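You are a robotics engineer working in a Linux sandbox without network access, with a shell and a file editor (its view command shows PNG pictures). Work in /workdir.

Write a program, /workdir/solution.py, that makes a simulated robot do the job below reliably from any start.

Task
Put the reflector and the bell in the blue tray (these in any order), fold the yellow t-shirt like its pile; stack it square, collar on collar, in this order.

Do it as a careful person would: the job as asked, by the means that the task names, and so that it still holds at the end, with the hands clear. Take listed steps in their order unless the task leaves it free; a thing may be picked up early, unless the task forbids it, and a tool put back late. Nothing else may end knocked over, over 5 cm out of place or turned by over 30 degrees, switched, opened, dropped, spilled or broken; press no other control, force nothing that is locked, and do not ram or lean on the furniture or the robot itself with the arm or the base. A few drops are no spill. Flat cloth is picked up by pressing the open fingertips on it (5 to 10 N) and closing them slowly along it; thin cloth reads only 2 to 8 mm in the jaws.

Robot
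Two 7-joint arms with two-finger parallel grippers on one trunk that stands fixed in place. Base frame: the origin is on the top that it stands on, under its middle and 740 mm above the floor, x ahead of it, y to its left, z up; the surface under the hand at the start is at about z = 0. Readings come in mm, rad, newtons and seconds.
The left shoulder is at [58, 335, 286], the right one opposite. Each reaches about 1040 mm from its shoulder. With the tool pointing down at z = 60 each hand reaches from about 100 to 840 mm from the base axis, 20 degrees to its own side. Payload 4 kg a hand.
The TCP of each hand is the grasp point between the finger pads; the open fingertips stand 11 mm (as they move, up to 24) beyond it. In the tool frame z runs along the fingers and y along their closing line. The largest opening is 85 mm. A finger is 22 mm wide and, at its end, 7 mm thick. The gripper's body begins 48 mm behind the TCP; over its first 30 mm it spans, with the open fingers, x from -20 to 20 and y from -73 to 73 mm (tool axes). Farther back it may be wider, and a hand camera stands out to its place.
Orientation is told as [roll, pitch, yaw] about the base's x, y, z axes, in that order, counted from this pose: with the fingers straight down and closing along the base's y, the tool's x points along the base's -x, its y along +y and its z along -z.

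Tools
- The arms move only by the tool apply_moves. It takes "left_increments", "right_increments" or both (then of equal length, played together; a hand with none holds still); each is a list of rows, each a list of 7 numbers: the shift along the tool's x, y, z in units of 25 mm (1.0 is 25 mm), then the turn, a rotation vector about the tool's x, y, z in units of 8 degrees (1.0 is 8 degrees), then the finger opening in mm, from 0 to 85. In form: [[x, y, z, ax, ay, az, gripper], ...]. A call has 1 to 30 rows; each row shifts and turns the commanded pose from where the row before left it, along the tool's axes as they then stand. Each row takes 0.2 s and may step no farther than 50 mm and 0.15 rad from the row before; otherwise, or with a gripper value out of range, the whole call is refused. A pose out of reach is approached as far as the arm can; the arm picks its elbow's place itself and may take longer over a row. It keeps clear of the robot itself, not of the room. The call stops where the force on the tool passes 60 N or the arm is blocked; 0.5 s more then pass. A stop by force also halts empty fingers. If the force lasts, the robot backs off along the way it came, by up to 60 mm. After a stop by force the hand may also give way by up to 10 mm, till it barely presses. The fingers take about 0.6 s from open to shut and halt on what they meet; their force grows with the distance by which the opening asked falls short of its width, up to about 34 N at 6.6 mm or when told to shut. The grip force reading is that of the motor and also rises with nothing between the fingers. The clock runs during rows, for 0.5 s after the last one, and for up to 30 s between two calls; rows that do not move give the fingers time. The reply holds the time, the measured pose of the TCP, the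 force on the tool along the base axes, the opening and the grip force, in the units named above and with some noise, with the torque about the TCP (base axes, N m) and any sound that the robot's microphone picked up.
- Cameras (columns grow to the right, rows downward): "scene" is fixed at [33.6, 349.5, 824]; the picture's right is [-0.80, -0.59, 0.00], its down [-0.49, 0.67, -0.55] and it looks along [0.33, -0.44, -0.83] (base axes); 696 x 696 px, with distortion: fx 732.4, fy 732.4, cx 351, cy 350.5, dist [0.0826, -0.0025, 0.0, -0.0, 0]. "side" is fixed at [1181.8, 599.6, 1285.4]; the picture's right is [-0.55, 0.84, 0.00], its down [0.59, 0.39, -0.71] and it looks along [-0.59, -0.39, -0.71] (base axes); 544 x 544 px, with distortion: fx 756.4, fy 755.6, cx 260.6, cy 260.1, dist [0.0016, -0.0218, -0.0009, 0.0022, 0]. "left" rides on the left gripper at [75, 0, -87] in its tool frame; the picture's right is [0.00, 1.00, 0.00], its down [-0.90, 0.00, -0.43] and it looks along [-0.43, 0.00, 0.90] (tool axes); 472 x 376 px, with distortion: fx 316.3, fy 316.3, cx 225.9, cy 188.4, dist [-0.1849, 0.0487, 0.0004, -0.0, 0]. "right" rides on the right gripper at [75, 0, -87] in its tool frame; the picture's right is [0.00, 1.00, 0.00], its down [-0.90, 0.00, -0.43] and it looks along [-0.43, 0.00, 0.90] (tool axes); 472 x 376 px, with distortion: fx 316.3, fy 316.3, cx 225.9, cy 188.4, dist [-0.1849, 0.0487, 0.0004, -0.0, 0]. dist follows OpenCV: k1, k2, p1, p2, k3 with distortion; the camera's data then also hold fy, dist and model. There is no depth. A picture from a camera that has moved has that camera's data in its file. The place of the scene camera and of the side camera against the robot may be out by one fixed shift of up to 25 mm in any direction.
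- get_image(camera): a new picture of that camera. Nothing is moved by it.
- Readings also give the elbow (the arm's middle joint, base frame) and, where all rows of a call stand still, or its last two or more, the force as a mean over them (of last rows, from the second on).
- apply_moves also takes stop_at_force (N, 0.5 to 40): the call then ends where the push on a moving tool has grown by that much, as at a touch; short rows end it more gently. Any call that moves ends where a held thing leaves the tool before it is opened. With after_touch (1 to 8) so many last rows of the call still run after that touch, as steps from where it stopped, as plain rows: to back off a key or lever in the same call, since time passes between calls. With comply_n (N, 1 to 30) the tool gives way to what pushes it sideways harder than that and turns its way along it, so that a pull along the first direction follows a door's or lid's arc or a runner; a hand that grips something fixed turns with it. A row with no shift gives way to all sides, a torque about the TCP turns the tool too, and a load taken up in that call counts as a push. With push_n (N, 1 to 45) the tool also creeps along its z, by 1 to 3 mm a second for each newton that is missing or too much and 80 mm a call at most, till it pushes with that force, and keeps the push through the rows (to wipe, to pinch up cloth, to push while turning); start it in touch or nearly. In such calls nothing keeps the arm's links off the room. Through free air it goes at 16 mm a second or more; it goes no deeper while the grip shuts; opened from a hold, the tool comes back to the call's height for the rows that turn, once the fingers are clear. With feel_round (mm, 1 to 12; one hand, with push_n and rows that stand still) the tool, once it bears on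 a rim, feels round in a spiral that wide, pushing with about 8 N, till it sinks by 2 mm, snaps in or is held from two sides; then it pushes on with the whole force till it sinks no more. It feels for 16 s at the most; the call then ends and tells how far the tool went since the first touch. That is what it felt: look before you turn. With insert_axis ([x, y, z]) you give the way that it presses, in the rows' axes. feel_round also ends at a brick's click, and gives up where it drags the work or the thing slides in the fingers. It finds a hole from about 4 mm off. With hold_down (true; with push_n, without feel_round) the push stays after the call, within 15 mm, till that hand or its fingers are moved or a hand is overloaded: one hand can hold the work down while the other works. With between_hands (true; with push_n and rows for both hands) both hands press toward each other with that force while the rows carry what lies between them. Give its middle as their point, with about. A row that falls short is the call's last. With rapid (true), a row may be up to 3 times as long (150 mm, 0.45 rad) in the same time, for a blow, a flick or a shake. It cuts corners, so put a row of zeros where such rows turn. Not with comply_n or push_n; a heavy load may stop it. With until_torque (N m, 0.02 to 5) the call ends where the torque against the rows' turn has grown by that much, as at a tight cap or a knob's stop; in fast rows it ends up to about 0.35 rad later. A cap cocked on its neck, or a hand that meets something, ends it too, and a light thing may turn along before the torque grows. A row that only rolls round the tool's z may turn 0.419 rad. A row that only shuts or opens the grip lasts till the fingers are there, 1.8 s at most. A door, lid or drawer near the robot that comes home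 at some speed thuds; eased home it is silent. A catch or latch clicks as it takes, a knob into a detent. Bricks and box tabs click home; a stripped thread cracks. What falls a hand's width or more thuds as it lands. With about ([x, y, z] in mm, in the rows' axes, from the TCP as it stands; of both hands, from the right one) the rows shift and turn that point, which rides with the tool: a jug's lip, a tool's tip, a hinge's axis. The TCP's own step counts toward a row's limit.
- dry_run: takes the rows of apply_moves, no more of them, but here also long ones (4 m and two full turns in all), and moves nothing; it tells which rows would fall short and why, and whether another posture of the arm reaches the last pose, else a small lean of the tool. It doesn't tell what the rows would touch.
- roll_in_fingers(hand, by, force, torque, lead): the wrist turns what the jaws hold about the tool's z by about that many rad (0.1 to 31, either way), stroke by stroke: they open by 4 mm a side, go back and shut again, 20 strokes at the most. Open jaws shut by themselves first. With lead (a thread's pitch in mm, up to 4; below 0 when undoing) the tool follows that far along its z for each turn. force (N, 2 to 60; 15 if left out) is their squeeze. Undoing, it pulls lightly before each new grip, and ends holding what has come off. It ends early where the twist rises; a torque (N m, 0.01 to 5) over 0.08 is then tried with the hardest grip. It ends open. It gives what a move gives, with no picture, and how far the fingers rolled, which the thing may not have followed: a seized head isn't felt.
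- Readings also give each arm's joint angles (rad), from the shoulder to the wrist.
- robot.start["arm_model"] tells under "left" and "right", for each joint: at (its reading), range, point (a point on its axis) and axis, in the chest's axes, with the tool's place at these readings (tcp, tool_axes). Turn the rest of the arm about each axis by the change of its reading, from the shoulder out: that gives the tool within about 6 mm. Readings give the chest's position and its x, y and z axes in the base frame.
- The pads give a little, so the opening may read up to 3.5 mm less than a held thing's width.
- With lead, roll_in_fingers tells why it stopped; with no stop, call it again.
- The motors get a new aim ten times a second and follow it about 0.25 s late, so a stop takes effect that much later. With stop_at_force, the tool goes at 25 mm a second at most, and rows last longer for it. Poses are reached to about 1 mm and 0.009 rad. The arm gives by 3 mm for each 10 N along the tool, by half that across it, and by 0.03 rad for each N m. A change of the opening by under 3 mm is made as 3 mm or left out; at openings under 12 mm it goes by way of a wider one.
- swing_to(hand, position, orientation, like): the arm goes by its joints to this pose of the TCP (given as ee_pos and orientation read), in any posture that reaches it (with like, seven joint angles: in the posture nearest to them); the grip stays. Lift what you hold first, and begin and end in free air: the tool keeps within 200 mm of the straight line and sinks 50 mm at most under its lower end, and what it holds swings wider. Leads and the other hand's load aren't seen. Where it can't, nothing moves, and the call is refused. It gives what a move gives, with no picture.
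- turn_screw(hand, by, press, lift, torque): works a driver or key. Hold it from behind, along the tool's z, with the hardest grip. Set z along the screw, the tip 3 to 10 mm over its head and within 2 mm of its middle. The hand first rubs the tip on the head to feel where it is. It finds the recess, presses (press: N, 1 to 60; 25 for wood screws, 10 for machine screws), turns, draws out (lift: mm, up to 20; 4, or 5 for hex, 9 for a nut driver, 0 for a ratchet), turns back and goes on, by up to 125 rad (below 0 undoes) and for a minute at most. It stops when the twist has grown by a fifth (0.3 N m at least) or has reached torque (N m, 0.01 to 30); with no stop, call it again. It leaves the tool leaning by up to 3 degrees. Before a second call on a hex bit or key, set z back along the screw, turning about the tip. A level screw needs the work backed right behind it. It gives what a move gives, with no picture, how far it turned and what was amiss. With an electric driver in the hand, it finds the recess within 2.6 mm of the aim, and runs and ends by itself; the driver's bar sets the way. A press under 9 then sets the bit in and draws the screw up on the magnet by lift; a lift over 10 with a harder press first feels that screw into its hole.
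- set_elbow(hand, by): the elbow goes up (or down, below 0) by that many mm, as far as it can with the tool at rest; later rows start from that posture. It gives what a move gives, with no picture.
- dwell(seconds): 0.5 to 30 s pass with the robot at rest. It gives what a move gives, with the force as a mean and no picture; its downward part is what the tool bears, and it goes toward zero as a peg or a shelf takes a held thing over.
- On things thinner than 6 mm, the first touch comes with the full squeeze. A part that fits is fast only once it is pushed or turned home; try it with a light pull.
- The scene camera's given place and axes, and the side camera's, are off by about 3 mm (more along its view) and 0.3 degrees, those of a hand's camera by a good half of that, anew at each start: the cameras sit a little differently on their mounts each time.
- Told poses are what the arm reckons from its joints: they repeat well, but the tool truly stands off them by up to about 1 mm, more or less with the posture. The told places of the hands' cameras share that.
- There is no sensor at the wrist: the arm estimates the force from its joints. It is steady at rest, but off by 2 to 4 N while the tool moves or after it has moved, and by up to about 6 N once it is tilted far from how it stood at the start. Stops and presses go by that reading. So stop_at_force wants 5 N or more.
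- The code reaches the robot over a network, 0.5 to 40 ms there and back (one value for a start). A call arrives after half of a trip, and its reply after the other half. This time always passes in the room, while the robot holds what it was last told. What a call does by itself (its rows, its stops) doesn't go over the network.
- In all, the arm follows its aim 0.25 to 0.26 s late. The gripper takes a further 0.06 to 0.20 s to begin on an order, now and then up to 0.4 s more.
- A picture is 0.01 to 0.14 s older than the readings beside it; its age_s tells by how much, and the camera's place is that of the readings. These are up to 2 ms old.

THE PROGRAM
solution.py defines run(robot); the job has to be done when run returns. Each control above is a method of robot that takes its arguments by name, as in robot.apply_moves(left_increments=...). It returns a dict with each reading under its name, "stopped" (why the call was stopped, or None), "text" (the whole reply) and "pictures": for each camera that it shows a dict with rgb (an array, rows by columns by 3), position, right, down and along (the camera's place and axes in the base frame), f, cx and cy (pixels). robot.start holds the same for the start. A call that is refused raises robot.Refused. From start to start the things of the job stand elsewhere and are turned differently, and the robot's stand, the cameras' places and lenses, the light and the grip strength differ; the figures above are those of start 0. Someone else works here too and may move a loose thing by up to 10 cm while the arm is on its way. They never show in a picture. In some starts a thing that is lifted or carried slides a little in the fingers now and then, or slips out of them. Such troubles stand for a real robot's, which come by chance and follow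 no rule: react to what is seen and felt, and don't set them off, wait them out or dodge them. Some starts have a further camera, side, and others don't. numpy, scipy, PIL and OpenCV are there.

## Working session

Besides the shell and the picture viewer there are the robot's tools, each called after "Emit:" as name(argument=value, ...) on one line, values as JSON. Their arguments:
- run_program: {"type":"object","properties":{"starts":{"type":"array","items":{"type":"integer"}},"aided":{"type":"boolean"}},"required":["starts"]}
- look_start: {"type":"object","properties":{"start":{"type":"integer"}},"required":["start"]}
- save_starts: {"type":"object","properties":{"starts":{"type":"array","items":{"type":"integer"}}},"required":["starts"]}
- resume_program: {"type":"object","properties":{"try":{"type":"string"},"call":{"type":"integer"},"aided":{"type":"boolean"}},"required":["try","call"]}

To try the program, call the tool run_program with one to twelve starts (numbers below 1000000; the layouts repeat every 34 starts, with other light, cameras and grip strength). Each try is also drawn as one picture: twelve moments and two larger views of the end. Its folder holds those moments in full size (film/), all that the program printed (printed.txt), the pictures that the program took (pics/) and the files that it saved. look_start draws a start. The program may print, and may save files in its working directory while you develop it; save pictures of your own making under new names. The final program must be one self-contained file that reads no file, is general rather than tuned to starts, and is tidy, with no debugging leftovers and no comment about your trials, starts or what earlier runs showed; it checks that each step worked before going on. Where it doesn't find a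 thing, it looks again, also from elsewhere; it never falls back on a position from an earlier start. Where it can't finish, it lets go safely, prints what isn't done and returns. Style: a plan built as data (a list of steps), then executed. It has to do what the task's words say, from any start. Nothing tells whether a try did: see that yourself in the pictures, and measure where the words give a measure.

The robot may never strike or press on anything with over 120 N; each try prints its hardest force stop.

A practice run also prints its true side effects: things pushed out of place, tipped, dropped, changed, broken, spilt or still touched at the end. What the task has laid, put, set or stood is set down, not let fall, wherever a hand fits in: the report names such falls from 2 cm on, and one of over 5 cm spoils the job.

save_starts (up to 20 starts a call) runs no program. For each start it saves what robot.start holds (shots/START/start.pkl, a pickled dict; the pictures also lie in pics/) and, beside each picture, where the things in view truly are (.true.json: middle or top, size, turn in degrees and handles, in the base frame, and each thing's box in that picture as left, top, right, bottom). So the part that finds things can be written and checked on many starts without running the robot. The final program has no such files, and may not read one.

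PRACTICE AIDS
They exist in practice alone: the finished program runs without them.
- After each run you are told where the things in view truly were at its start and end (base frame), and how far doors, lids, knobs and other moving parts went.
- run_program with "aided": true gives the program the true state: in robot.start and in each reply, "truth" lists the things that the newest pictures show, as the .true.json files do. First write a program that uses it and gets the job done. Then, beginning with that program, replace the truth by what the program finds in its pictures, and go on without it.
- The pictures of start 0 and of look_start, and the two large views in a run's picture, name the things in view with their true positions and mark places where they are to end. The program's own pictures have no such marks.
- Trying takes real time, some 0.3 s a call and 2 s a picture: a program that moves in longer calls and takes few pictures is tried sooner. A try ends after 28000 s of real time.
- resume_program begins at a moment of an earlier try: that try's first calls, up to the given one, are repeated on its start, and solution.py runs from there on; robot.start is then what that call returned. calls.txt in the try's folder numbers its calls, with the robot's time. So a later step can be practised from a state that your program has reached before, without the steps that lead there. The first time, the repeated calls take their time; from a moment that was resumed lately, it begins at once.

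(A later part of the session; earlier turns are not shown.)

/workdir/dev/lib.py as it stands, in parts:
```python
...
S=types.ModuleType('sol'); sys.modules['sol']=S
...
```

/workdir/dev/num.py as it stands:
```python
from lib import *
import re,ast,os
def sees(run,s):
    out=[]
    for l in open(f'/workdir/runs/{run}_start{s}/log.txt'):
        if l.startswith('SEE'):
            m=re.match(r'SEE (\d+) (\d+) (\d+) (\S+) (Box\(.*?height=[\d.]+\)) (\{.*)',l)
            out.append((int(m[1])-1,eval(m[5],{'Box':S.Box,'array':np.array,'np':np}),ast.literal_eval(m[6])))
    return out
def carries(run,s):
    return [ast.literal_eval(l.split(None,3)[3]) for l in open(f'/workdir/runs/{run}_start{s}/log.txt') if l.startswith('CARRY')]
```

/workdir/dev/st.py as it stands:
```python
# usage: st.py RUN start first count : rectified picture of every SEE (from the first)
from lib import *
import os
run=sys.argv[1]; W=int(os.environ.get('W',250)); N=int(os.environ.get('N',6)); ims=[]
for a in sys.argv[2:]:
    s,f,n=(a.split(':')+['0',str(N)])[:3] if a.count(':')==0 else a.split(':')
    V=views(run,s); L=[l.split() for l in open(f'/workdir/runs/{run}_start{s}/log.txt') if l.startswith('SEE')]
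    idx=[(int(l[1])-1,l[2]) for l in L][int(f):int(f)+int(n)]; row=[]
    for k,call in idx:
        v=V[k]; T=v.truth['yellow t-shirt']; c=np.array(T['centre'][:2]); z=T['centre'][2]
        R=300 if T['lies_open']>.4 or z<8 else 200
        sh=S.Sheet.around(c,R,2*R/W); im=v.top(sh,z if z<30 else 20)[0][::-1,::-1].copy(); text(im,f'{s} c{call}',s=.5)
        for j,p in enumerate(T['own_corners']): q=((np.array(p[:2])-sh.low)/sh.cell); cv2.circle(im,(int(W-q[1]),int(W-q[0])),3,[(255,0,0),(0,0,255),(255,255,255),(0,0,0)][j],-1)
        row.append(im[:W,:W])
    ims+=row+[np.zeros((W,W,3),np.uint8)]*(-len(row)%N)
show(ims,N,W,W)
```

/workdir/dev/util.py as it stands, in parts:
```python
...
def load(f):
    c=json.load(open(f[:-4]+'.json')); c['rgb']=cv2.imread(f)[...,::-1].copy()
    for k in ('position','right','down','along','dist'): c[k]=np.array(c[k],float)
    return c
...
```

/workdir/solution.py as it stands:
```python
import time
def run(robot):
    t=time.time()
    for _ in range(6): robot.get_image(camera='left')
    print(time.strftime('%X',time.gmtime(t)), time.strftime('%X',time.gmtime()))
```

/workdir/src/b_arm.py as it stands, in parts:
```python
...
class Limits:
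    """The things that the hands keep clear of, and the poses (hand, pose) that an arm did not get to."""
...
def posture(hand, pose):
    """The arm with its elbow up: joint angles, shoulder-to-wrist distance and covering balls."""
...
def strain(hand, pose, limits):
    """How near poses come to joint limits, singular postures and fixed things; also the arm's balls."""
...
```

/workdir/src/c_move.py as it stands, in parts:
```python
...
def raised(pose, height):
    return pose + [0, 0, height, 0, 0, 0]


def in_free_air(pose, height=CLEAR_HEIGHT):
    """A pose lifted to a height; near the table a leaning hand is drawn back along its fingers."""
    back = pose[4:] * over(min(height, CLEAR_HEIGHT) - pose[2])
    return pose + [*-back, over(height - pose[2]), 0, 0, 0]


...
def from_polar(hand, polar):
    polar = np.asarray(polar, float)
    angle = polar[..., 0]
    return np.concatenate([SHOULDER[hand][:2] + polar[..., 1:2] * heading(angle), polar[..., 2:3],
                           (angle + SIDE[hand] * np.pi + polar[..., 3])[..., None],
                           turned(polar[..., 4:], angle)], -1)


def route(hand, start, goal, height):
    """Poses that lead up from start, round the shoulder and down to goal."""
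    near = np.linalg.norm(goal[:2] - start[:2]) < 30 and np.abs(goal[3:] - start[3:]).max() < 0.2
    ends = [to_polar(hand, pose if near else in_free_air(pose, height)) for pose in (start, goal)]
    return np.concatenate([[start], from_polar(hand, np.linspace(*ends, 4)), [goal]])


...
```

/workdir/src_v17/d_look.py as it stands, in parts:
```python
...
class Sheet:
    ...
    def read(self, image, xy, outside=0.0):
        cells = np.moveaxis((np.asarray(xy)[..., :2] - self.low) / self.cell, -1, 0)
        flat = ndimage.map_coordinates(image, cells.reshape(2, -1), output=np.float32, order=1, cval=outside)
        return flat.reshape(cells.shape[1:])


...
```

View /workdir/view/m.jpg

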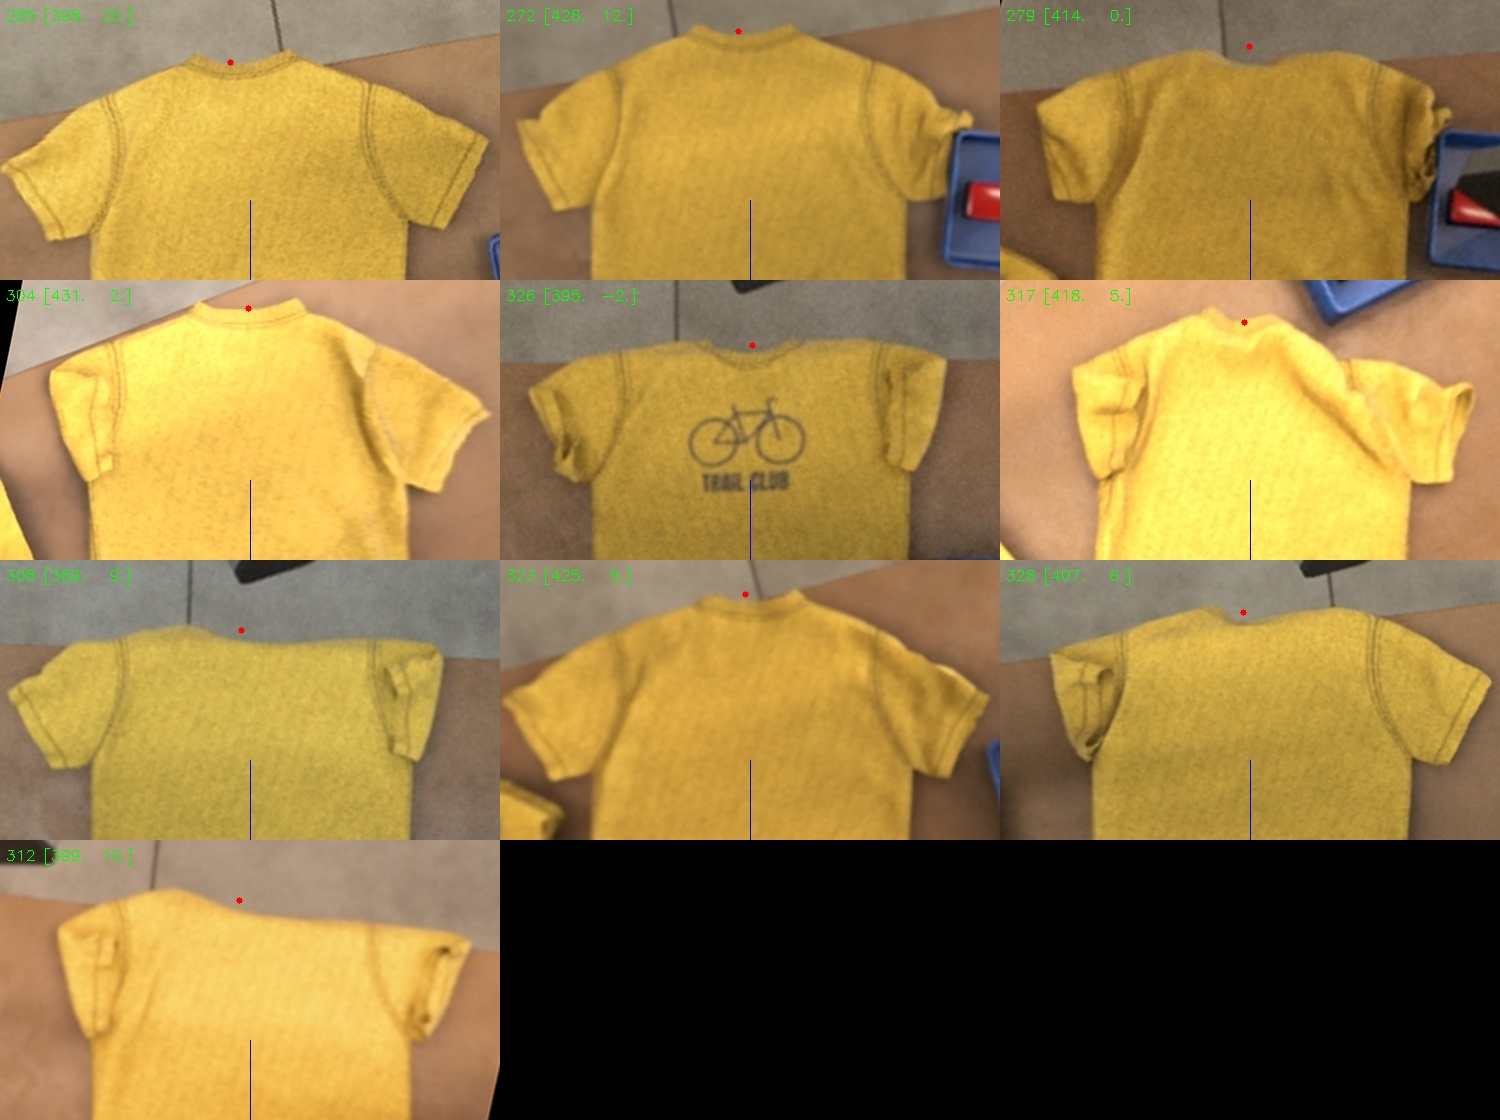

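```bash
cd /workdir/dev; export OMP_NUM_THREADS=1; W=185 N=8 python3 st.py 018 272:6:8 308:6:8 279:6:8 328:6:8 280:6:8 304:6:8 326:6:8 323:6:8
```

```text
(no output)
```

View /workdir/view/m.jpg

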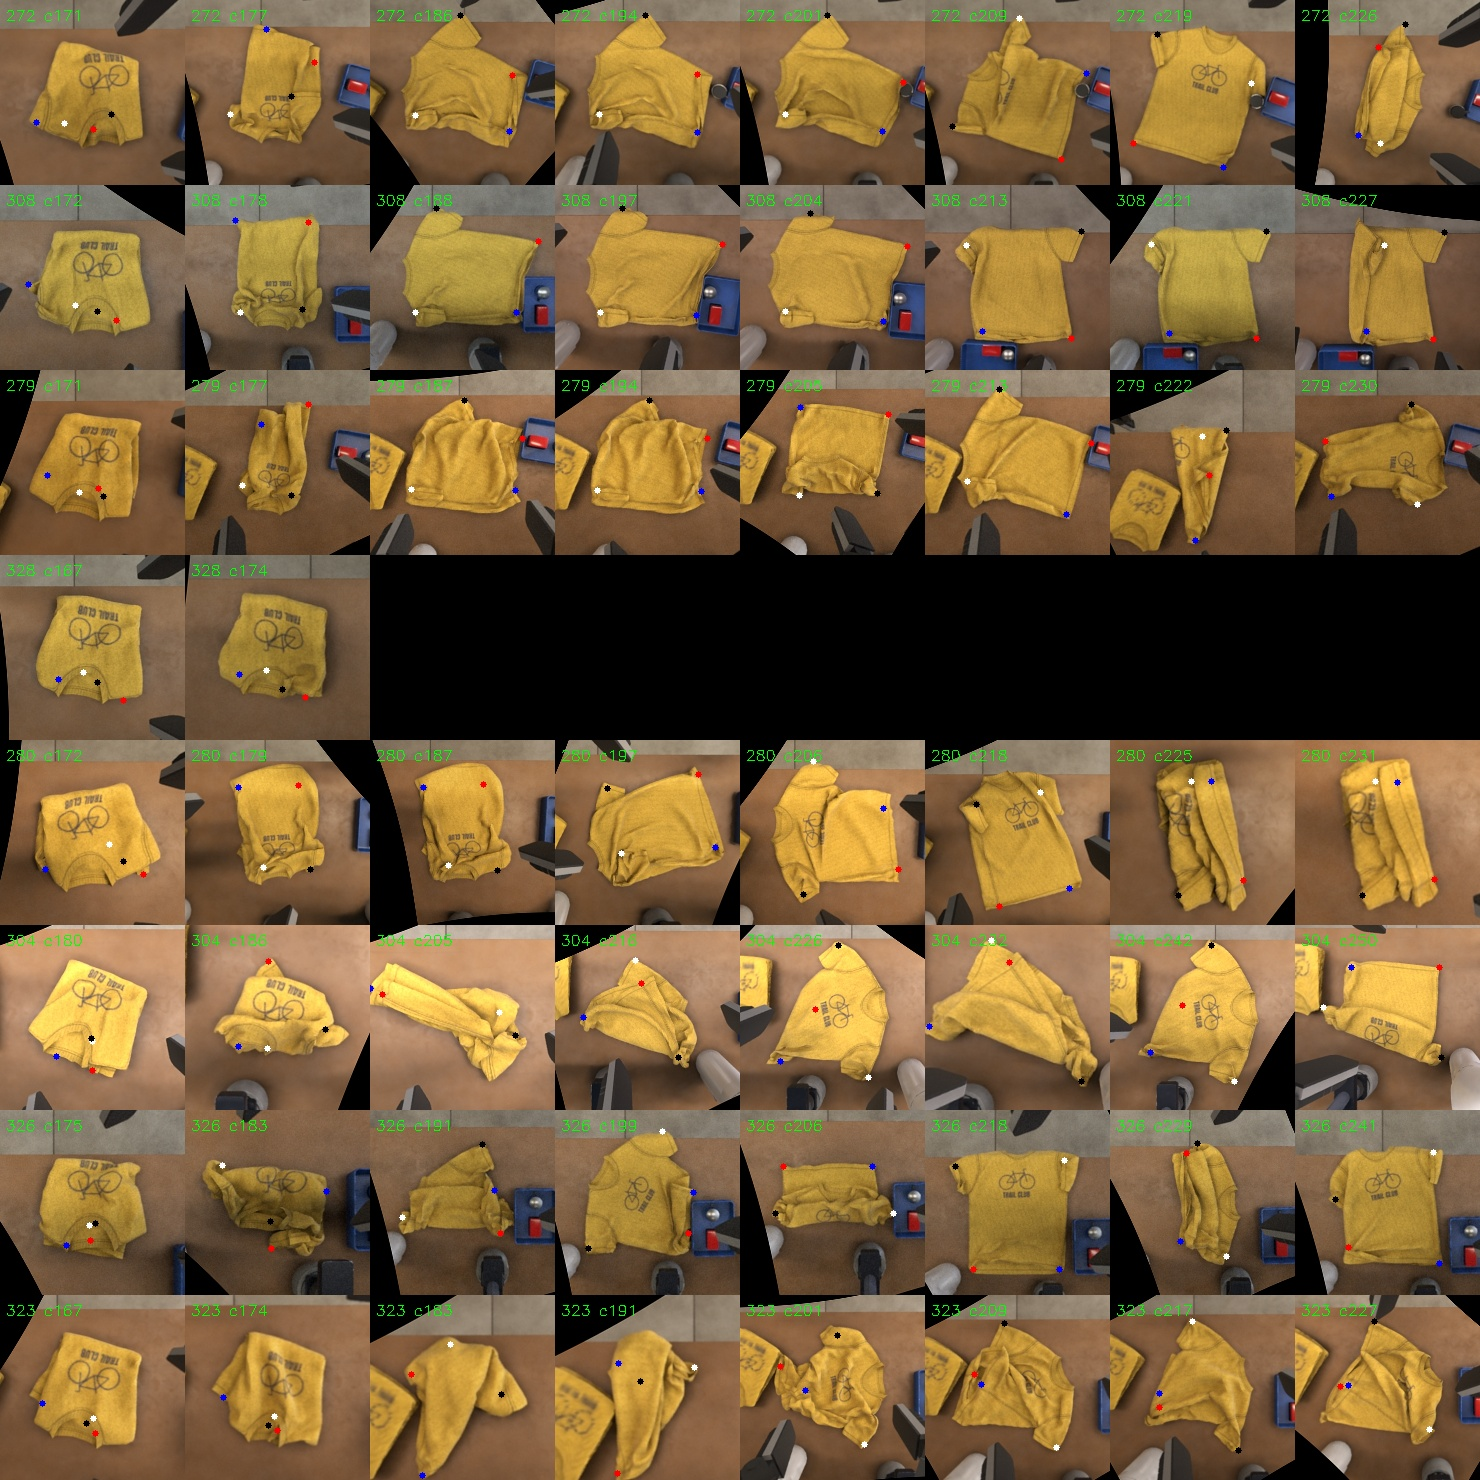

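```bash
cd /workdir/dev; export OMP_NUM_THREADS=1; cat ed.py; cat t4.py; cat mock.py | head -60; cat > fw.py <<'E'
from num import *
def limits(run,s,n):
    st=pickle.load(open(f'/workdir/runs/{run}_start{s}/state{n:03d}.pkl','rb'))
    return S.Limits([S.Box(**b) for b in st['fixed']]+[S.Box(**st['things'][k]) for k in ('tray','pile')]),st
if __name__=='__main__':
  for s in ('317','312','326','323'):
    L=open(f'/workdir/runs/018_start{s}/log.txt').read().split('\n'); last=None
    for l in L:
        if l.startswith('CARRY '): last=l
        if 'no free way' in l:
            n=int(last.split()[1]); C=ast.literal_eval(last.split(None,3)[3]); lim,st=limits('018',s,n)
            P={h:np.r_[q[:3],np.radians(q[3:6])] for h,q in C.items()}; G={h:S.in_free_air(S.raised(p,20),p[2]+70) for h,p in P.items()}
            print(s,n,last.split()[2],{h:q[:6] for h,q in C.items()})
            for h in P:
                home=S.from_polar(h,[0,400,330,0,0,0])
                for H in (150,300):
                    r=S.route(h,home,G[h],H); f=np.concatenate([r,[P[h]]]); j,sp,_=S.posture(h,f)
                    print('  ',h,H,S.strain(h,f,lim)[0].round(),'span',sp[-3:].round(),'j',j[-3].round(2))
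E
python3 fw.py
```

```text
def sub(f,a,b):
    f='/workdir/src/'+f; s=open(f).read(); assert s.count(a)==1,(f,a,s.count(a)); open(f,'w').write(s.replace(a,b))
def between(f,a,b,new):
    f='/workdir/src/'+f; s=open(f).read(); i=s.index(a); j=s.index(b,i) if b else len(s); open(f,'w').write(s[:i]+new+s[j:])
from lib import *
import time
F={}; ims=[]
for L in range(34):
    sc=geo(L); t=time.time(); f=S.choose_frame(sc); F[L]=f.__dict__
    im,sh=draw(sc,L)
    poly(im,sh,f.point(*S.mirrored([(0,0),(0,158),(250,158),(250,175),(332,228),(400,160),(432,50)]).T),(0,255,0))
    ims.append(im[20:190,40:320])
pickle.dump(F,open('frames.pkl','wb'))
show(ims,6,280,170)
import sys, os, pickle, json, glob, copy, numpy as np, importlib.util, time
from scipy.spatial.transform import Rotation as Rot
D=np.diag([-1.,1,-1])
def load_solution(path='/workdir/solution.py'):
    sp=importlib.util.spec_from_file_location('sol',path); m=importlib.util.module_from_spec(sp); sys.modules['sol']=m; sp.loader.exec_module(m); return m
class Mock:
    class Refused(Exception): pass
    def __init__(s,start,S):
        s.S=S; s.start=pickle.load(open(f'/workdir/shots/{start%34}/start.pkl','rb'))
        s.truth=sum((json.load(open(f))['things'] for f in glob.glob(f'/workdir/shots/{start%34}/pics/*.true.json')),[])
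        if not any(t['name'].startswith('folded') for t in s.truth): s.truth.append(dict(name='folded yellow t-shirt',centre=[300,450,31],size=[189,229,21],yaw=90))
        s.start['truth']=s.truth; s.r=dict(s.start); s.rows=0
    def setp(s,h,p,R,rough):
        s.r[h+'_ee_pos']=list(np.round(p,1)); s.r[h+'_orientation']=list(Rot.from_matrix(R@D).as_euler('xyz'))
        s.r[h+'_joint angles']=list(rough)
        pose=s.S.pose_from_reading(h,s.r); j,_,b=s.S.posture(h,pose); s.r[h+'_joint angles']=list(j); s.r[h+'_elbow']=b[14]
    def swing_to(s,hand,position,orientation,like):
        s.r=dict(s.r); s.setp(hand,position,Rot.from_euler('xyz',orientation).as_matrix()@D,like); return s.r
    def apply_moves(s,**k):
        s.r=dict(s.r)
        for h in ('left','right'):
            rows=k.get(h+'_increments')
            if rows is None: continue
            assert 1<=len(rows)<=30; n=len(rows)
            p=np.array(s.r[h+'_ee_pos']); R=Rot.from_euler('xyz',s.r[h+'_orientation']).as_matrix()@D
            for r in rows:
                assert np.linalg.norm(r[:3])*25<=50 and np.radians(np.linalg.norm(r[3:6])*8)<=.15 and 0<=r[6]<=85,r
                p=p+R@np.array(r[:3])*25; R=R@Rot.from_rotvec(np.radians(np.array(r[3:6])*8)).as_matrix()
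                s.setp(h,p,R,s.r[h+'_joint angles'])
            s.r[h+'_gripper_width']=max(r[6],3.0)
        s.r['time']+=n*.2+.5; s.r['text']=''; s.r['stopped']=None
        return s.r
    def get_image(s,camera):
        return dict(pictures=s.start['pictures'],truth=s.truth)
if __name__=='__main__':
    os.makedirs('/tmp/m_start'+sys.argv[1],exist_ok=True); os.chdir('/tmp/m_start'+sys.argv[1])
    S=load_solution(); t=time.time(); S.run(Mock(int(sys.argv[1]),S)); print('cpu',time.time()-t)
317 69 3.8 {'left': [153.0, -256.0, 1.0, 145.0, -18.0, 13.0], 'right': [202.0, -550.0, 1.0, -260.0, -3.0, 15.0]}
   left 150 [  0.   0.   0.   0. 169.   4.   0.] span [748. 710. 688.] j [ 1.24  1.29  0.    0.11 -0.25  2.05 -0.71]
   left 300 [  0.   0.   0.  40. 581.   4.   0.] span [797. 710. 688.] j [ 1.24  1.11  0.    0.11 -0.28  2.24 -0.77]
   right 150 [0. 0. 0. 0. 0. 0. 0.] span [422. 374. 347.] j [-1.12  0.35  0.    1.95  0.08  1.1  -0.24]
   right 300 [0. 0. 0. 0. 0. 0. 0.] span [506. 374. 347.] j [-1.12  0.18  0.    1.65  0.07  1.58 -0.27]
317 87 5.3 {'left': [129.0, -268.0, 1.0, 165.0, -36.0, 10.0], 'right': [206.0, -560.0, 1.0, -225.0, -11.0, 11.0]}
   left 150 [  0.   0.   0.   0. 292.  39.   1.] span [769. 726. 704.] j [ 1.1   1.36  0.    0.11 -0.54  2.09 -1.01]
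   left 300 [  0.   0.   0.  78. 689.  39.   1.] span [808. 726. 704.] j [ 1.1   1.17  0.    0.11 -0.61  2.25 -1.14]
   right 150 [0. 0. 0. 0. 0. 0. 0.] span [436. 388. 362.] j [-0.94  0.38  0.    1.9  -0.04  1.13  0.13]
   right 300 [0. 0. 0. 0. 0. 0. 0.] span [518. 388. 362.] j [-0.94  0.22  0.    1.6  -0.04  1.6   0.15]
317 110 4.4 {'left': [134.0, -268.0, 1.0, 227.0, -15.0, -16.0], 'right': [219.0, -552.0, 1.0, -283.0, 7.0, 29.0]}
   left 150 [0. 0. 0. 0. 0. 0. 4.] span [538. 531. 532.] j [ 1.18  0.62  0.    1.52 -0.45  0.89 -1.73]
   left 300 [0. 0. 0. 0. 0. 0. 4.] span [603. 531. 532.] j [ 1.18  0.49  0.    1.23 -0.36  1.27 -1.92]
   right 150 [  0.   0.   0.   0. 356.  16.   0.] span [485. 431. 402.] j [-1.34  0.56  0.    1.72  0.23  1.34 -0.35]
   right 300 [  0.   0.   0.   0. 356.  16.   0.] span [551. 431. 402.] j [-1.34  0.39  0.    1.46  0.23  1.76 -0.44]
317 135 5.7 {'left': [144.0, -257.0, 1.0, 39.0, -23.0, -19.0], 'right': [191.0, -555.0, 1.0, -261.0, -6.0, 37.0]}
   left 150 [0. 0. 0. 0. 0. 0. 1.] span [534. 525. 526.] j [ 1.03  0.65  0.    1.53 -0.64  0.97  1.8 ]
   left 300 [0. 0. 0. 0. 0. 0. 1.] span [595. 525. 526.] j [ 1.03  0.51  0.    1.27 -0.53  1.32  1.56]
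   right 150 [  0.   0.   0.   0. 238.   4.   0.] span [554. 490. 456.] j [-1.24  0.74  0.    1.45  0.11  1.6  -0.15]
   right 300 [  0.   0.   0.   5. 276.   4.   0.] span [606. 490. 456.] j [-1.24  0.59  0.    1.22  0.12  1.98 -0.19]
312 80 5.5 {'left': [114.0, -227.0, 1.0, 157.0, -34.0, 15.0], 'right': [149.0, -516.0, 1.0, -263.0, -3.0, 22.0]}
   left 150 [  0.   0.   0.   0. 236.   3.   2.] span [753. 706. 682.] j [ 1.13  1.35  0.    0.11 -0.49  2.15 -0.91]
   left 300 [  0.   0.   0.  63. 607.   3.   2.] span [793. 706. 682.] j [ 1.13  1.17  0.    0.11 -0.57  2.31 -1.03]
   right 150 [0. 0. 0. 0. 0. 0. 0.] span [415. 360. 329.] j [-1.27  0.37  0.    1.97  0.07  1.18 -0.14]
   right 300 [0. 0. 0. 0. 0. 0. 0.] span [497. 360. 329.] j [-1.27  0.18  0.    1.68  0.06  1.66 -0.17]
312 172 4.5 {'left': [141.0, -219.0, 1.0, 126.0, -13.0, 18.0], 'right': [170.0, -503.0, 1.0, -294.0, 9.0, 21.0]}
   left 150 [  0.   0.   0.   0. 173.  10.   1.] span [736. 694. 670.] j [ 1.31  1.29  0.    0.11 -0.16  2.11 -0.42]
   left 300 [  0.   0.   0.  37. 566.  10.   1.] span [785. 694. 670.] j [ 1.31  1.1   0.    0.11 -0.18  2.3  -0.46]
   right 150 [0. 0. 0. 0. 0. 0. 1.] span [382. 328. 299.] j [-1.46  0.31  0.    2.08  0.22  1.11 -0.4 ]
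   right 300 [ 0.  0.  1.  5. 10.  0.  1.] span [469. 328. 299.] j [-1.46  0.1   0.    1.78  0.19  1.61 -0.5 ]
312 290 4.5 {'left': [435.0, -501.0, 1.0, 144.0, 43.0, -31.0], 'right': [172.0, -544.0, 1.0, -186.0, -22.0, 2.0]}
   left 150 [  0.   0.   0.   0. 645. 176.   3.] span [612. 660. 699.] j [ 1.47  0.97  0.    1.19  1.24  0.68 -1.74]
   left 300 [  0.   0.   0.   0. 435. 176.   3.] span [645. 660. 699.] j [ 1.47  0.81  0.    1.01  0.92  0.85 -1.31]
   right 150 [0. 0. 0. 0. 0. 0. 0.] span [406. 355. 328.] j [-0.68  0.35  0.    2.   -0.23  1.12  0.43]
   right 300 [0. 0. 0. 1. 2. 0. 0.] span [489. 355. 328.] j [-0.68  0.16  0.    1.71 -0.21  1.6   0.54]
326 229 4.0 {'left': [140.0, 184.0, 1.0, 184.0, -30.0, -2.0], 'right': [409.0, 203.0, 1.0, -161.0, -14.0, -5.0]}
   left 150 [0. 0. 0. 0. 0. 0. 0.] span [373. 312. 281.] j [ 0.39  0.34  0.    2.11 -0.24  1.17 -0.31]
   left 300 [0. 0. 2. 5. 7. 0. 0.] span [455. 312. 281.] j [ 0.39  0.11  0.    1.83 -0.23  1.67 -0.43]
   right 150 [  0.   0.   0.   0. 191.  30.   3.] span [759. 726. 708.] j [ 0.89  1.28  0.    0.11  0.15  1.98 -0.61]
   right 300 [  0.   0.   0.  45. 647.  30.   3.] span [809. 726. 708.] j [ 0.89  1.1   0.    0.11  0.16  2.17 -0.64]
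326 286 17.3 {'left': [57.0, 162.0, 1.0, 14.0, 36.0, 9.0], 'right': [60.0, 45.0, 1.0, -181.0, -37.0, 1.0]}
   left 150 [  0.   0.   0. 492. 251.   0.   0.] span [389. 325. 294.] j [2.44 0.44 0.   2.06 0.29 1.25 0.28]
   left 300 [  0.   0.   0. 477. 251.   0.   0.] span [461. 325. 294.] j [2.44 0.2  0.   1.81 0.27 1.72 0.42]
   right 150 [ 0.  0.  0.  0.  0.  0. 15.] span [482. 439. 421.] j [ 0.91  0.6   0.    1.74  0.53  1.27 -0.65]
   right 300 [ 0.  0.  0.  0.  0.  0. 15.] span [542. 439. 421.] j [ 0.91  0.41  0.    1.5   0.51  1.64 -0.86]
326 290 23.5 {'left': [57.0, 163.0, 1.0, -1.0, 37.0, -1.0], 'right': [58.0, 49.0, 1.0, -151.0, -33.0, -18.0]}
   left 150 [0.000e+00 0.000e+00 1.000e+00 1.236e+03 3.460e+02 0.000e+00 7.000e+00] span [353. 290. 261.] j [2.63 0.38 0.   2.18 0.34 1.18 0.3 ]
   left 300 [   0.    0.    4. 1508.  354.    0.    7.] span [432. 290. 261.] j [2.63 0.11 0.   1.92 0.31 1.69 0.47]
   right 150 [0. 0. 0. 0. 0. 0. 9.] span [589. 536. 509.] j [ 1.12  0.81  0.    1.3   0.36  1.59 -0.51]
   right 300 [ 0.  0.  0.  1. 27.  0.  9.] span [638. 536. 509.] j [ 1.12  0.68  0.    1.05  0.39  1.95 -0.66]
323 256 1.7 {'left': [202.0, 303.0, 1.0, 166.0, -29.0, 7.0], 'right': [489.0, 232.0, 1.0, -14.0, 0.0, 0.0]}
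   left 150 [0. 0. 0. 0. 0. 0. 0.] span [407. 344. 310.] j [0.22 0.41 0.   2.   0.01 1.25 0.02]
   left 300 [0. 0. 0. 0. 0. 0. 0.] span [484. 344. 310.] j [0.22 0.2  0.   1.73 0.01 1.74 0.03]
   right 150 [ 0.  0.  0.  0. 52. 13.  3.] span [734. 717. 709.] j [0.92 1.25 0.   0.11 0.   1.78 1.98]
   right 300 [  0.   0.   0.   0. 378.  13.   3.] span [788. 717. 709.] j [0.92 1.07 0.   0.11 0.   1.98 1.98]
```

```bash
cd /workdir; wc -l src/*.py; cat dev/build.sh; cat src/a_head.py src/b_arm.py
```

```text
   90 src/a_head.py
  209 src/b_arm.py
  182 src/c_move.py
  137 src/d_look.py
  156 src/e_find.py
  206 src/f_scene.py
  138 src/g_cloth.py
  189 src/h_fold.py
  301 src/i_steps.py
   56 src/j_plan.py
 1664 total
#!/bin/bash
# usage: build.sh extra.py [src files glob]
cd /workdir; out=solution.py; : > $out
for f in ${SRC:-src/*.py} "$@"; do cat $f >> $out; printf '\n\n' >> $out; done
python3 - <<'P'
s=open('/workdir/solution.py').read().rstrip()+'\n'; open('/workdir/solution.py','w').write(s); compile(s,'solution.py','exec'); print(len(s.splitlines()),'lines')
P
"""Put the reflector and the bell in the tray, fold the t-shirt and stack it on its pile.

Lengths are in mm and angles in rad, in the robot's base frame. A hand's pose is the array
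(x, y, z, yaw, lean_x, lean_y): the place of the shut fingertips, the turn about the vertical,
and the angle by which the fingers point away from straight down, as a vector on the table.
"""
import contextlib
import itertools
from dataclasses import dataclass, field

import cv2
import numpy as np
from scipy import ndimage
from scipy.optimize import least_squares
from scipy.spatial.transform import Rotation

HANDS = ("left", "right")
SIDE = {"left": 1.0, "right": -1.0}
OTHER = {"left": "right", "right": "left"}


class Setback(Exception):
    """A step did not go as planned; the scene has to be looked at again."""


class Rumpled(Setback):
    """The shirt has lost its shape and has to be spread out again."""


def unit(v):
    v = np.asarray(v, float)
    return v / np.maximum(np.linalg.norm(v, axis=-1, keepdims=True), 1e-9)


def heading(angle):
    return np.stack([np.cos(angle), np.sin(angle)], -1)


def bearing(v):
    v = np.asarray(v, float)
    return np.arctan2(v[..., 1], v[..., 0])


def across(v):
    """A vector on the table, turned left by a right angle."""
    v = np.asarray(v, float)
    return np.stack([-v[..., 1], v[..., 0]], -1)


def turned(vectors, angle):
    return np.cos(angle)[..., None] * vectors + np.sin(angle)[..., None] * across(vectors)


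def wrap(angle, period=2 * np.pi):
    return (angle + period / 2) % period - period / 2


def over(value):
    return np.maximum(value, 0.0)


def at_height(xy, z):
    return np.array([xy[0], xy[1], z], float)


@dataclass
class Box:
    """An upright box on the table: its length lies along the direction angle."""
    middle: np.ndarray
    angle: float
    length: float
    width: float
    height: float = 0.0

    def local(self, xy):
        d = np.asarray(xy, float)[..., :2] - self.middle
        axis = heading(self.angle)
        return np.stack([d @ axis, d @ across(axis)], -1)

    def point(self, along, aside=0.0):
        axis = heading(self.angle)
        return self.middle + np.multiply.outer(along, axis) + np.multiply.outer(aside, across(axis))

    def corners(self):
        return self.point(np.array([1, 1, -1, -1]) * self.length / 2, np.array([1, -1, -1, 1]) * self.width / 2)

    def distance(self, xy):
        """Distance from the outline; negative inside."""
        d = np.abs(self.local(xy)) - [self.length / 2, self.width / 2]
        return np.linalg.norm(over(d), axis=-1) + np.minimum(d.max(-1), 0)


# ---------------------------------------------------------------- the arms' geometry

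TOOL_DOWN = np.diag([-1.0, 1.0, -1.0])
UPPER_ARM, FOREARM, WRIST_TO_TCP, TCP_TO_TIP = 421.0, 314.0, 309.5, 24.0
SHOULDER = {hand: np.array([60.0, 330.0 * SIDE[hand], 286.0]) for hand in HANDS}
# Balls (x, y, z, radius) that cover a hand, in its tool frame; the first are the fingers.
HAND_BALLS = np.array([
    (0, 0, 0, 24), (0, 36, -45, 31), (0, -36, -45, 31), (0, 0, -95, 45), (-45, 0, -95, 32), (75, 0, -87, 27),
    (55, 22, -175, 34), (55, -22, -175, 34), (0, 0, -160, 44), (0, 0, -235, 50), (0, 0, -310, 58)], float)
ARM_RADII = np.concatenate([HAND_BALLS[:, 3], [52, 52, 52, 65, 60, 58, 58, 58]])
COLUMN_BALLS = {hand: np.array([(*SHOULDER[hand][:2], z, r) for z, r in
                                ((30, 50), (90, 50), (150, 54), (215, 64), (286, 72))]) for hand in HANDS}
UPPER_ARM_BALLS = {hand: np.array([(*SHOULDER[hand][:2], z, 65) for z in (370, 450)]) for hand in HANDS}
MAST_BALLS = np.array([(0, 0, 25, 55), (0, 0, 75, 58)] + [(-15, 0, z, 40) for z in range(130, 900, 60)], float)
# A hand's tilts: the pitch about its closing line, and then the roll about the level line across that.
TILTS = np.radians(list(itertools.product(np.arange(-52.5, 53, 7.5), np.arange(-105, 106, 15))))
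BODY_MARGIN, TOO_TIGHT = 6.0, 30.0


@dataclass
class Limits:
    """The things that the hands keep clear of, and the poses (hand, pose) that an arm did not get to."""
    boxes: list = field(default_factory=list)
    missed: list = field(default_factory=list)


def tool_axes(pose):
    """The tool's axes, as the columns of a matrix, for any array of poses."""
    flat = np.reshape(pose, (-1, 6))
    zero = np.zeros(len(flat))
    lean = Rotation.from_rotvec(np.stack([flat[:, 5], -flat[:, 4], zero], -1)).as_matrix()
    yaw = Rotation.from_rotvec(np.stack([zero, zero, flat[:, 3]], -1)).as_matrix()
    return (lean @ yaw @ TOOL_DOWN).reshape(np.shape(pose)[:-1] + (3, 3))


def tcp_of(pose):
    return pose[..., :3] - TCP_TO_TIP * tool_axes(pose)[..., 2]


def easy_yaw(hand, xy):
    """The yaw that leaves the last joint in the middle of its range."""
    return bearing(np.asarray(xy)[..., :2] - SHOULDER[hand][:2]) + SIDE[hand] * np.pi


def yaw_and_lean(axes, rough_yaw=0.0):
    lean = unit(axes[:2, 2]) * np.arccos(np.clip(-axes[2, 2], -1, 1))
    upright = Rotation.from_rotvec([-lean[1], lean[0], 0]).as_matrix() @ axes
    return np.array([rough_yaw + wrap(bearing(-upright[:2, 0]) - rough_yaw), *lean])


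TILT_POSES = np.array([yaw_and_lean(Rotation.from_euler("yx", [-pitch, roll]).as_matrix() @ TOOL_DOWN)
                       for pitch, roll in TILTS])


def pose_from_reading(hand, reading):
    axes = Rotation.from_euler("xyz", reading[hand + "_orientation"]).as_matrix() @ TOOL_DOWN
    tip = np.array(reading[hand + "_ee_pos"]) + TCP_TO_TIP * axes[:, 2]
    rough_yaw = easy_yaw(hand, tip) - SIDE[hand] * reading[hand + "_joint angles"][6]
    return np.concatenate([tip, yaw_and_lean(axes, rough_yaw)])


def posture(hand, pose):
    """The arm with its elbow up: joint angles, shoulder-to-wrist distance and covering balls."""
    axes = tool_axes(pose)
    tool_x, tool_z = axes[..., 0], axes[..., 2]
    tcp = pose[..., :3] - TCP_TO_TIP * tool_z
    wrist = tcp - WRIST_TO_TCP * tool_z
    reach = wrist - SHOULDER[hand]
    span = np.linalg.norm(reach, axis=-1)
    held = np.clip(span, 200, UPPER_ARM + FOREARM - 1)
    swing = bearing(reach)
    out = np.concatenate([heading(swing), np.zeros(swing.shape + (1,))], -1)
    aside = np.cross([0.0, 0.0, 1.0], out)
    lift = (np.arctan2(np.hypot(reach[..., 0], reach[..., 1]), reach[..., 2])
            - np.arccos((UPPER_ARM ** 2 + held ** 2 - FOREARM ** 2) / (2 * UPPER_ARM * held)))
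    bend = np.arccos((held ** 2 - UPPER_ARM ** 2 - FOREARM ** 2) / (2 * UPPER_ARM * FOREARM))
    elbow = SHOULDER[hand] + UPPER_ARM * (np.sin(lift)[..., None] * out + np.cos(lift)[..., None] * [0, 0, 1.0])
    fore = unit(wrist - elbow)
    twist = np.arctan2((tool_z * aside).sum(-1), (tool_z * np.cross(aside, fore)).sum(-1))
    nod = np.arccos(np.clip((fore * tool_z).sum(-1), -1, 1))
    hinge = unit(np.cross(fore, tool_z))
    rough = pose[..., 3] - swing - SIDE[hand] * np.pi
    exact = np.arctan2((tool_x * hinge).sum(-1), (tool_x * np.cross(tool_z, hinge)).sum(-1))
    roll = rough + wrap(exact - rough)
    joints = np.stack([-SIDE[hand] * swing, lift, 0 * lift, bend, twist, nod, -SIDE[hand] * roll], -1)
    links = ([wrist + k * (elbow - wrist) for k in (0.25, 0.5, 0.75, 1.0)]
             + [elbow + k * (SHOULDER[hand] - elbow) for k in (0.2, 0.4, 0.6, 0.8)])
    balls = np.concatenate([tcp[..., None, :] + np.swapaxes(axes @ HAND_BALLS[:, :3].T, -1, -2),
                            np.stack(links, -2)], -2)
    return joints, span, balls


def gap(balls, radii, others, other_radii):
    """The least distance between two sets of balls."""
    a, b = balls.astype(np.float32), others.astype(np.float32)
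    squared = (a * a).sum(-1)[..., :, None] + (b * b).sum(-1)[..., None, :] - 2 * a @ np.swapaxes(b, -1, -2)
    return (np.sqrt(over(squared)) - (radii[:, None] + other_radii).astype(np.float32)).min((-1, -2))


def crowding(clearance, wanted):
    return (over(wanted - clearance) / wanted) ** 2 * 10 + over(-clearance) * 4


def strain(hand, pose, limits):
    """How near poses come to joint limits, singular postures and fixed things; also the arm's balls."""
    joints, span, balls = posture(hand, pose)
    lift, twist, nod, roll = joints[..., 1], joints[..., 4], joints[..., 5], joints[..., 6]
    cost = 10 * ((over(275 - span) / 18) ** 2 + (over(span - 700) / 15) ** 2 + (over(0.2 - lift) / 0.1) ** 2
                 + (over(0.55 - nod) / 0.12) ** 2 + (over(nod - 1.75) / 0.12) ** 2
                 + (over(np.abs(twist) - 0.8 - over(span - 600) / 70) / 0.3) ** 2 + (over(np.abs(roll) - 2.3) / 0.25) ** 2)
    fixed = np.concatenate([MAST_BALLS, COLUMN_BALLS[OTHER[hand]], UPPER_ARM_BALLS[OTHER[hand]]])
    own, count = COLUMN_BALLS[hand], len(HAND_BALLS)
    cost += 2 * crowding(gap(balls, ARM_RADII, fixed[:, :3], fixed[:, 3]) - BODY_MARGIN, 16)
    cost += 2 * crowding(gap(balls[..., :count, :], ARM_RADII[:count], own[:, :3], own[:, 3]) - BODY_MARGIN, 16)
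    body, radii = balls[..., 1:count, :], ARM_RADII[1:count]
    room = body[..., 2] - radii
    for missed in (missed for owner, missed in limits.missed if owner == hand):
        cost += 20 * over(1 - np.linalg.norm((pose - missed) / [200, 200, 250, 0.7, 0.4, 0.4], axis=-1))
    for box in limits.boxes:
        room = np.minimum(room, np.hypot(over(box.distance(body)), over(body[..., 2] - box.height)) - radii)
    return cost + crowding(room.min(-1), 10), balls


@dataclass
class Track:
    """Where one hand's fingertips go, and what is asked of the hand's orientation on the way."""
    points: np.ndarray
    closing: float              # the wished direction of the closing line at the first point
    insist: float               # how much that direction matters
    steady: float               # how much it matters that the pitch stays as it is, so that nothing is twisted
    turns: np.ndarray = 0.0     # the hand's turn since the first point
    leans: np.ndarray = 0.0     # the wished lean
    rolls: np.ndarray = 0.8     # the greatest roll; at the first point there is none, so both fingertips bear alike
    drawback: float = 0.0       # how much worse this track is for the cloth than the best of its kind


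class Choices:
    """All orientations that a hand could take along a track, with their own cost."""

    def __init__(self, hand, track, limits):
        easy = easy_yaw(hand, track.points[0])
        yaws = easy + wrap(track.closing + np.pi / 2 - easy, np.pi / 12) + np.arange(-10, 11) * np.pi / 12
        first = track.insist * np.sin(yaws + np.pi / 2 - track.closing) ** 2 + 0.15 * (yaws - easy) ** 2
        self.first, yaws = first[first < TOO_TIGHT], yaws[first < TOO_TIGHT]
        self.steady, self.tilts, self.poses, self.costs, self.balls = track.steady, [], [], [], []
        turns = np.broadcast_to(track.turns, len(track.points))
        leans = np.broadcast_to(track.leans, (len(track.points), 2))
        rolls = np.broadcast_to(track.rolls, len(track.points)) * (np.arange(len(track.points)) > 0)
        for point, turn, wished, roll in zip(track.points, turns, leans, rolls):
            allowed = np.abs(TILTS[:, 1]) <= roll
            yaw = (yaws + turn)[:, None]
            poses = np.zeros((len(yaws), allowed.sum(), 6))
            poses[..., :3], poses[..., 3] = point, yaw + TILT_POSES[allowed, 0]
            poses[..., 4:] = turned(TILT_POSES[allowed, 1:], yaw)
            cost, balls = strain(hand, poses, limits)
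            weight = 9.0 if wished.any() or not roll else 2.0
            self.tilts.append(TILTS[allowed])
            self.poses.append(poses)
            self.costs.append(cost + weight * ((poses[..., 4:] - wished) ** 2).sum(-1))
            self.balls.append(balls)

    def best(self, other=None):
        """The cheapest smooth choice beside the other arm's balls: poses, balls, own cost, crowding."""
        total, links, meeting = self.first[:, None], [], []
        for k, tilts in enumerate(self.tilts):
            meeting.append(0 * self.costs[k] if other is None
                           else crowding(gap(self.balls[k], ARM_RADII, other[k], ARM_RADII), 35))
            if k:
                change = tilts[:, None] - self.tilts[k - 1]
                options = total[:, None, :] + self.steady * np.abs(change[..., 0]) + 4.0 * change[..., 1] ** 2
                links.append(options.argmin(-1))
                total = options.min(-1)
            total = total + self.costs[k] + meeting[k]
        yaw, tilt = np.unravel_index(total.argmin(), total.shape)
        cost, chosen = total[yaw, tilt], [tilt]
        for link in reversed(links):
            chosen.insert(0, link[yaw, chosen[0]])
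        met = sum(m[yaw, t] for m, t in zip(meeting, chosen))
        return (np.array([p[yaw, t] for p, t in zip(self.poses, chosen)]),
                [b[yaw, t] for b, t in zip(self.balls, chosen)], cost - met, met)


def orient(tracks, limits):
    """Poses for the hands along their tracks, and the cost per point."""
    choices = {hand: Choices(hand, track, limits) for hand, track in tracks.items()}
    count = len(next(iter(tracks.values())).points)
    if len(tracks) == 1:
        (hand, choice), = choices.items()
        poses, _, cost, _ = choice.best()
        return {hand: poses}, cost / count
    results = []
    for hand in HANDS:
        picked = {hand: choices[hand].best()}
        for _ in range(3):
            hand = OTHER[hand]
            picked[hand] = choices[hand].best(picked[OTHER[hand]][1])
        results.append(({h: picked[h][0] for h in HANDS},
                        (sum(picked[h][2] for h in HANDS) + picked[hand][3]) / count))
    return min(results, key=lambda result: result[1])


def worst_strain(paths, limits):
    """The highest strain of both arms along paths of equal length, between their points too."""
    fine = {hand: np.concatenate([p[:1]] + [np.linspace(a, b, 4)[1:] for a, b in zip(p, p[1:])])
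            for hand, p in paths.items()}
    cost, balls = zip(*(strain(hand, fine[hand], limits) for hand in HANDS))
    return float((np.maximum(*cost) + crowding(gap(balls[0], ARM_RADII, balls[1], ARM_RADII), 35)).max())
```

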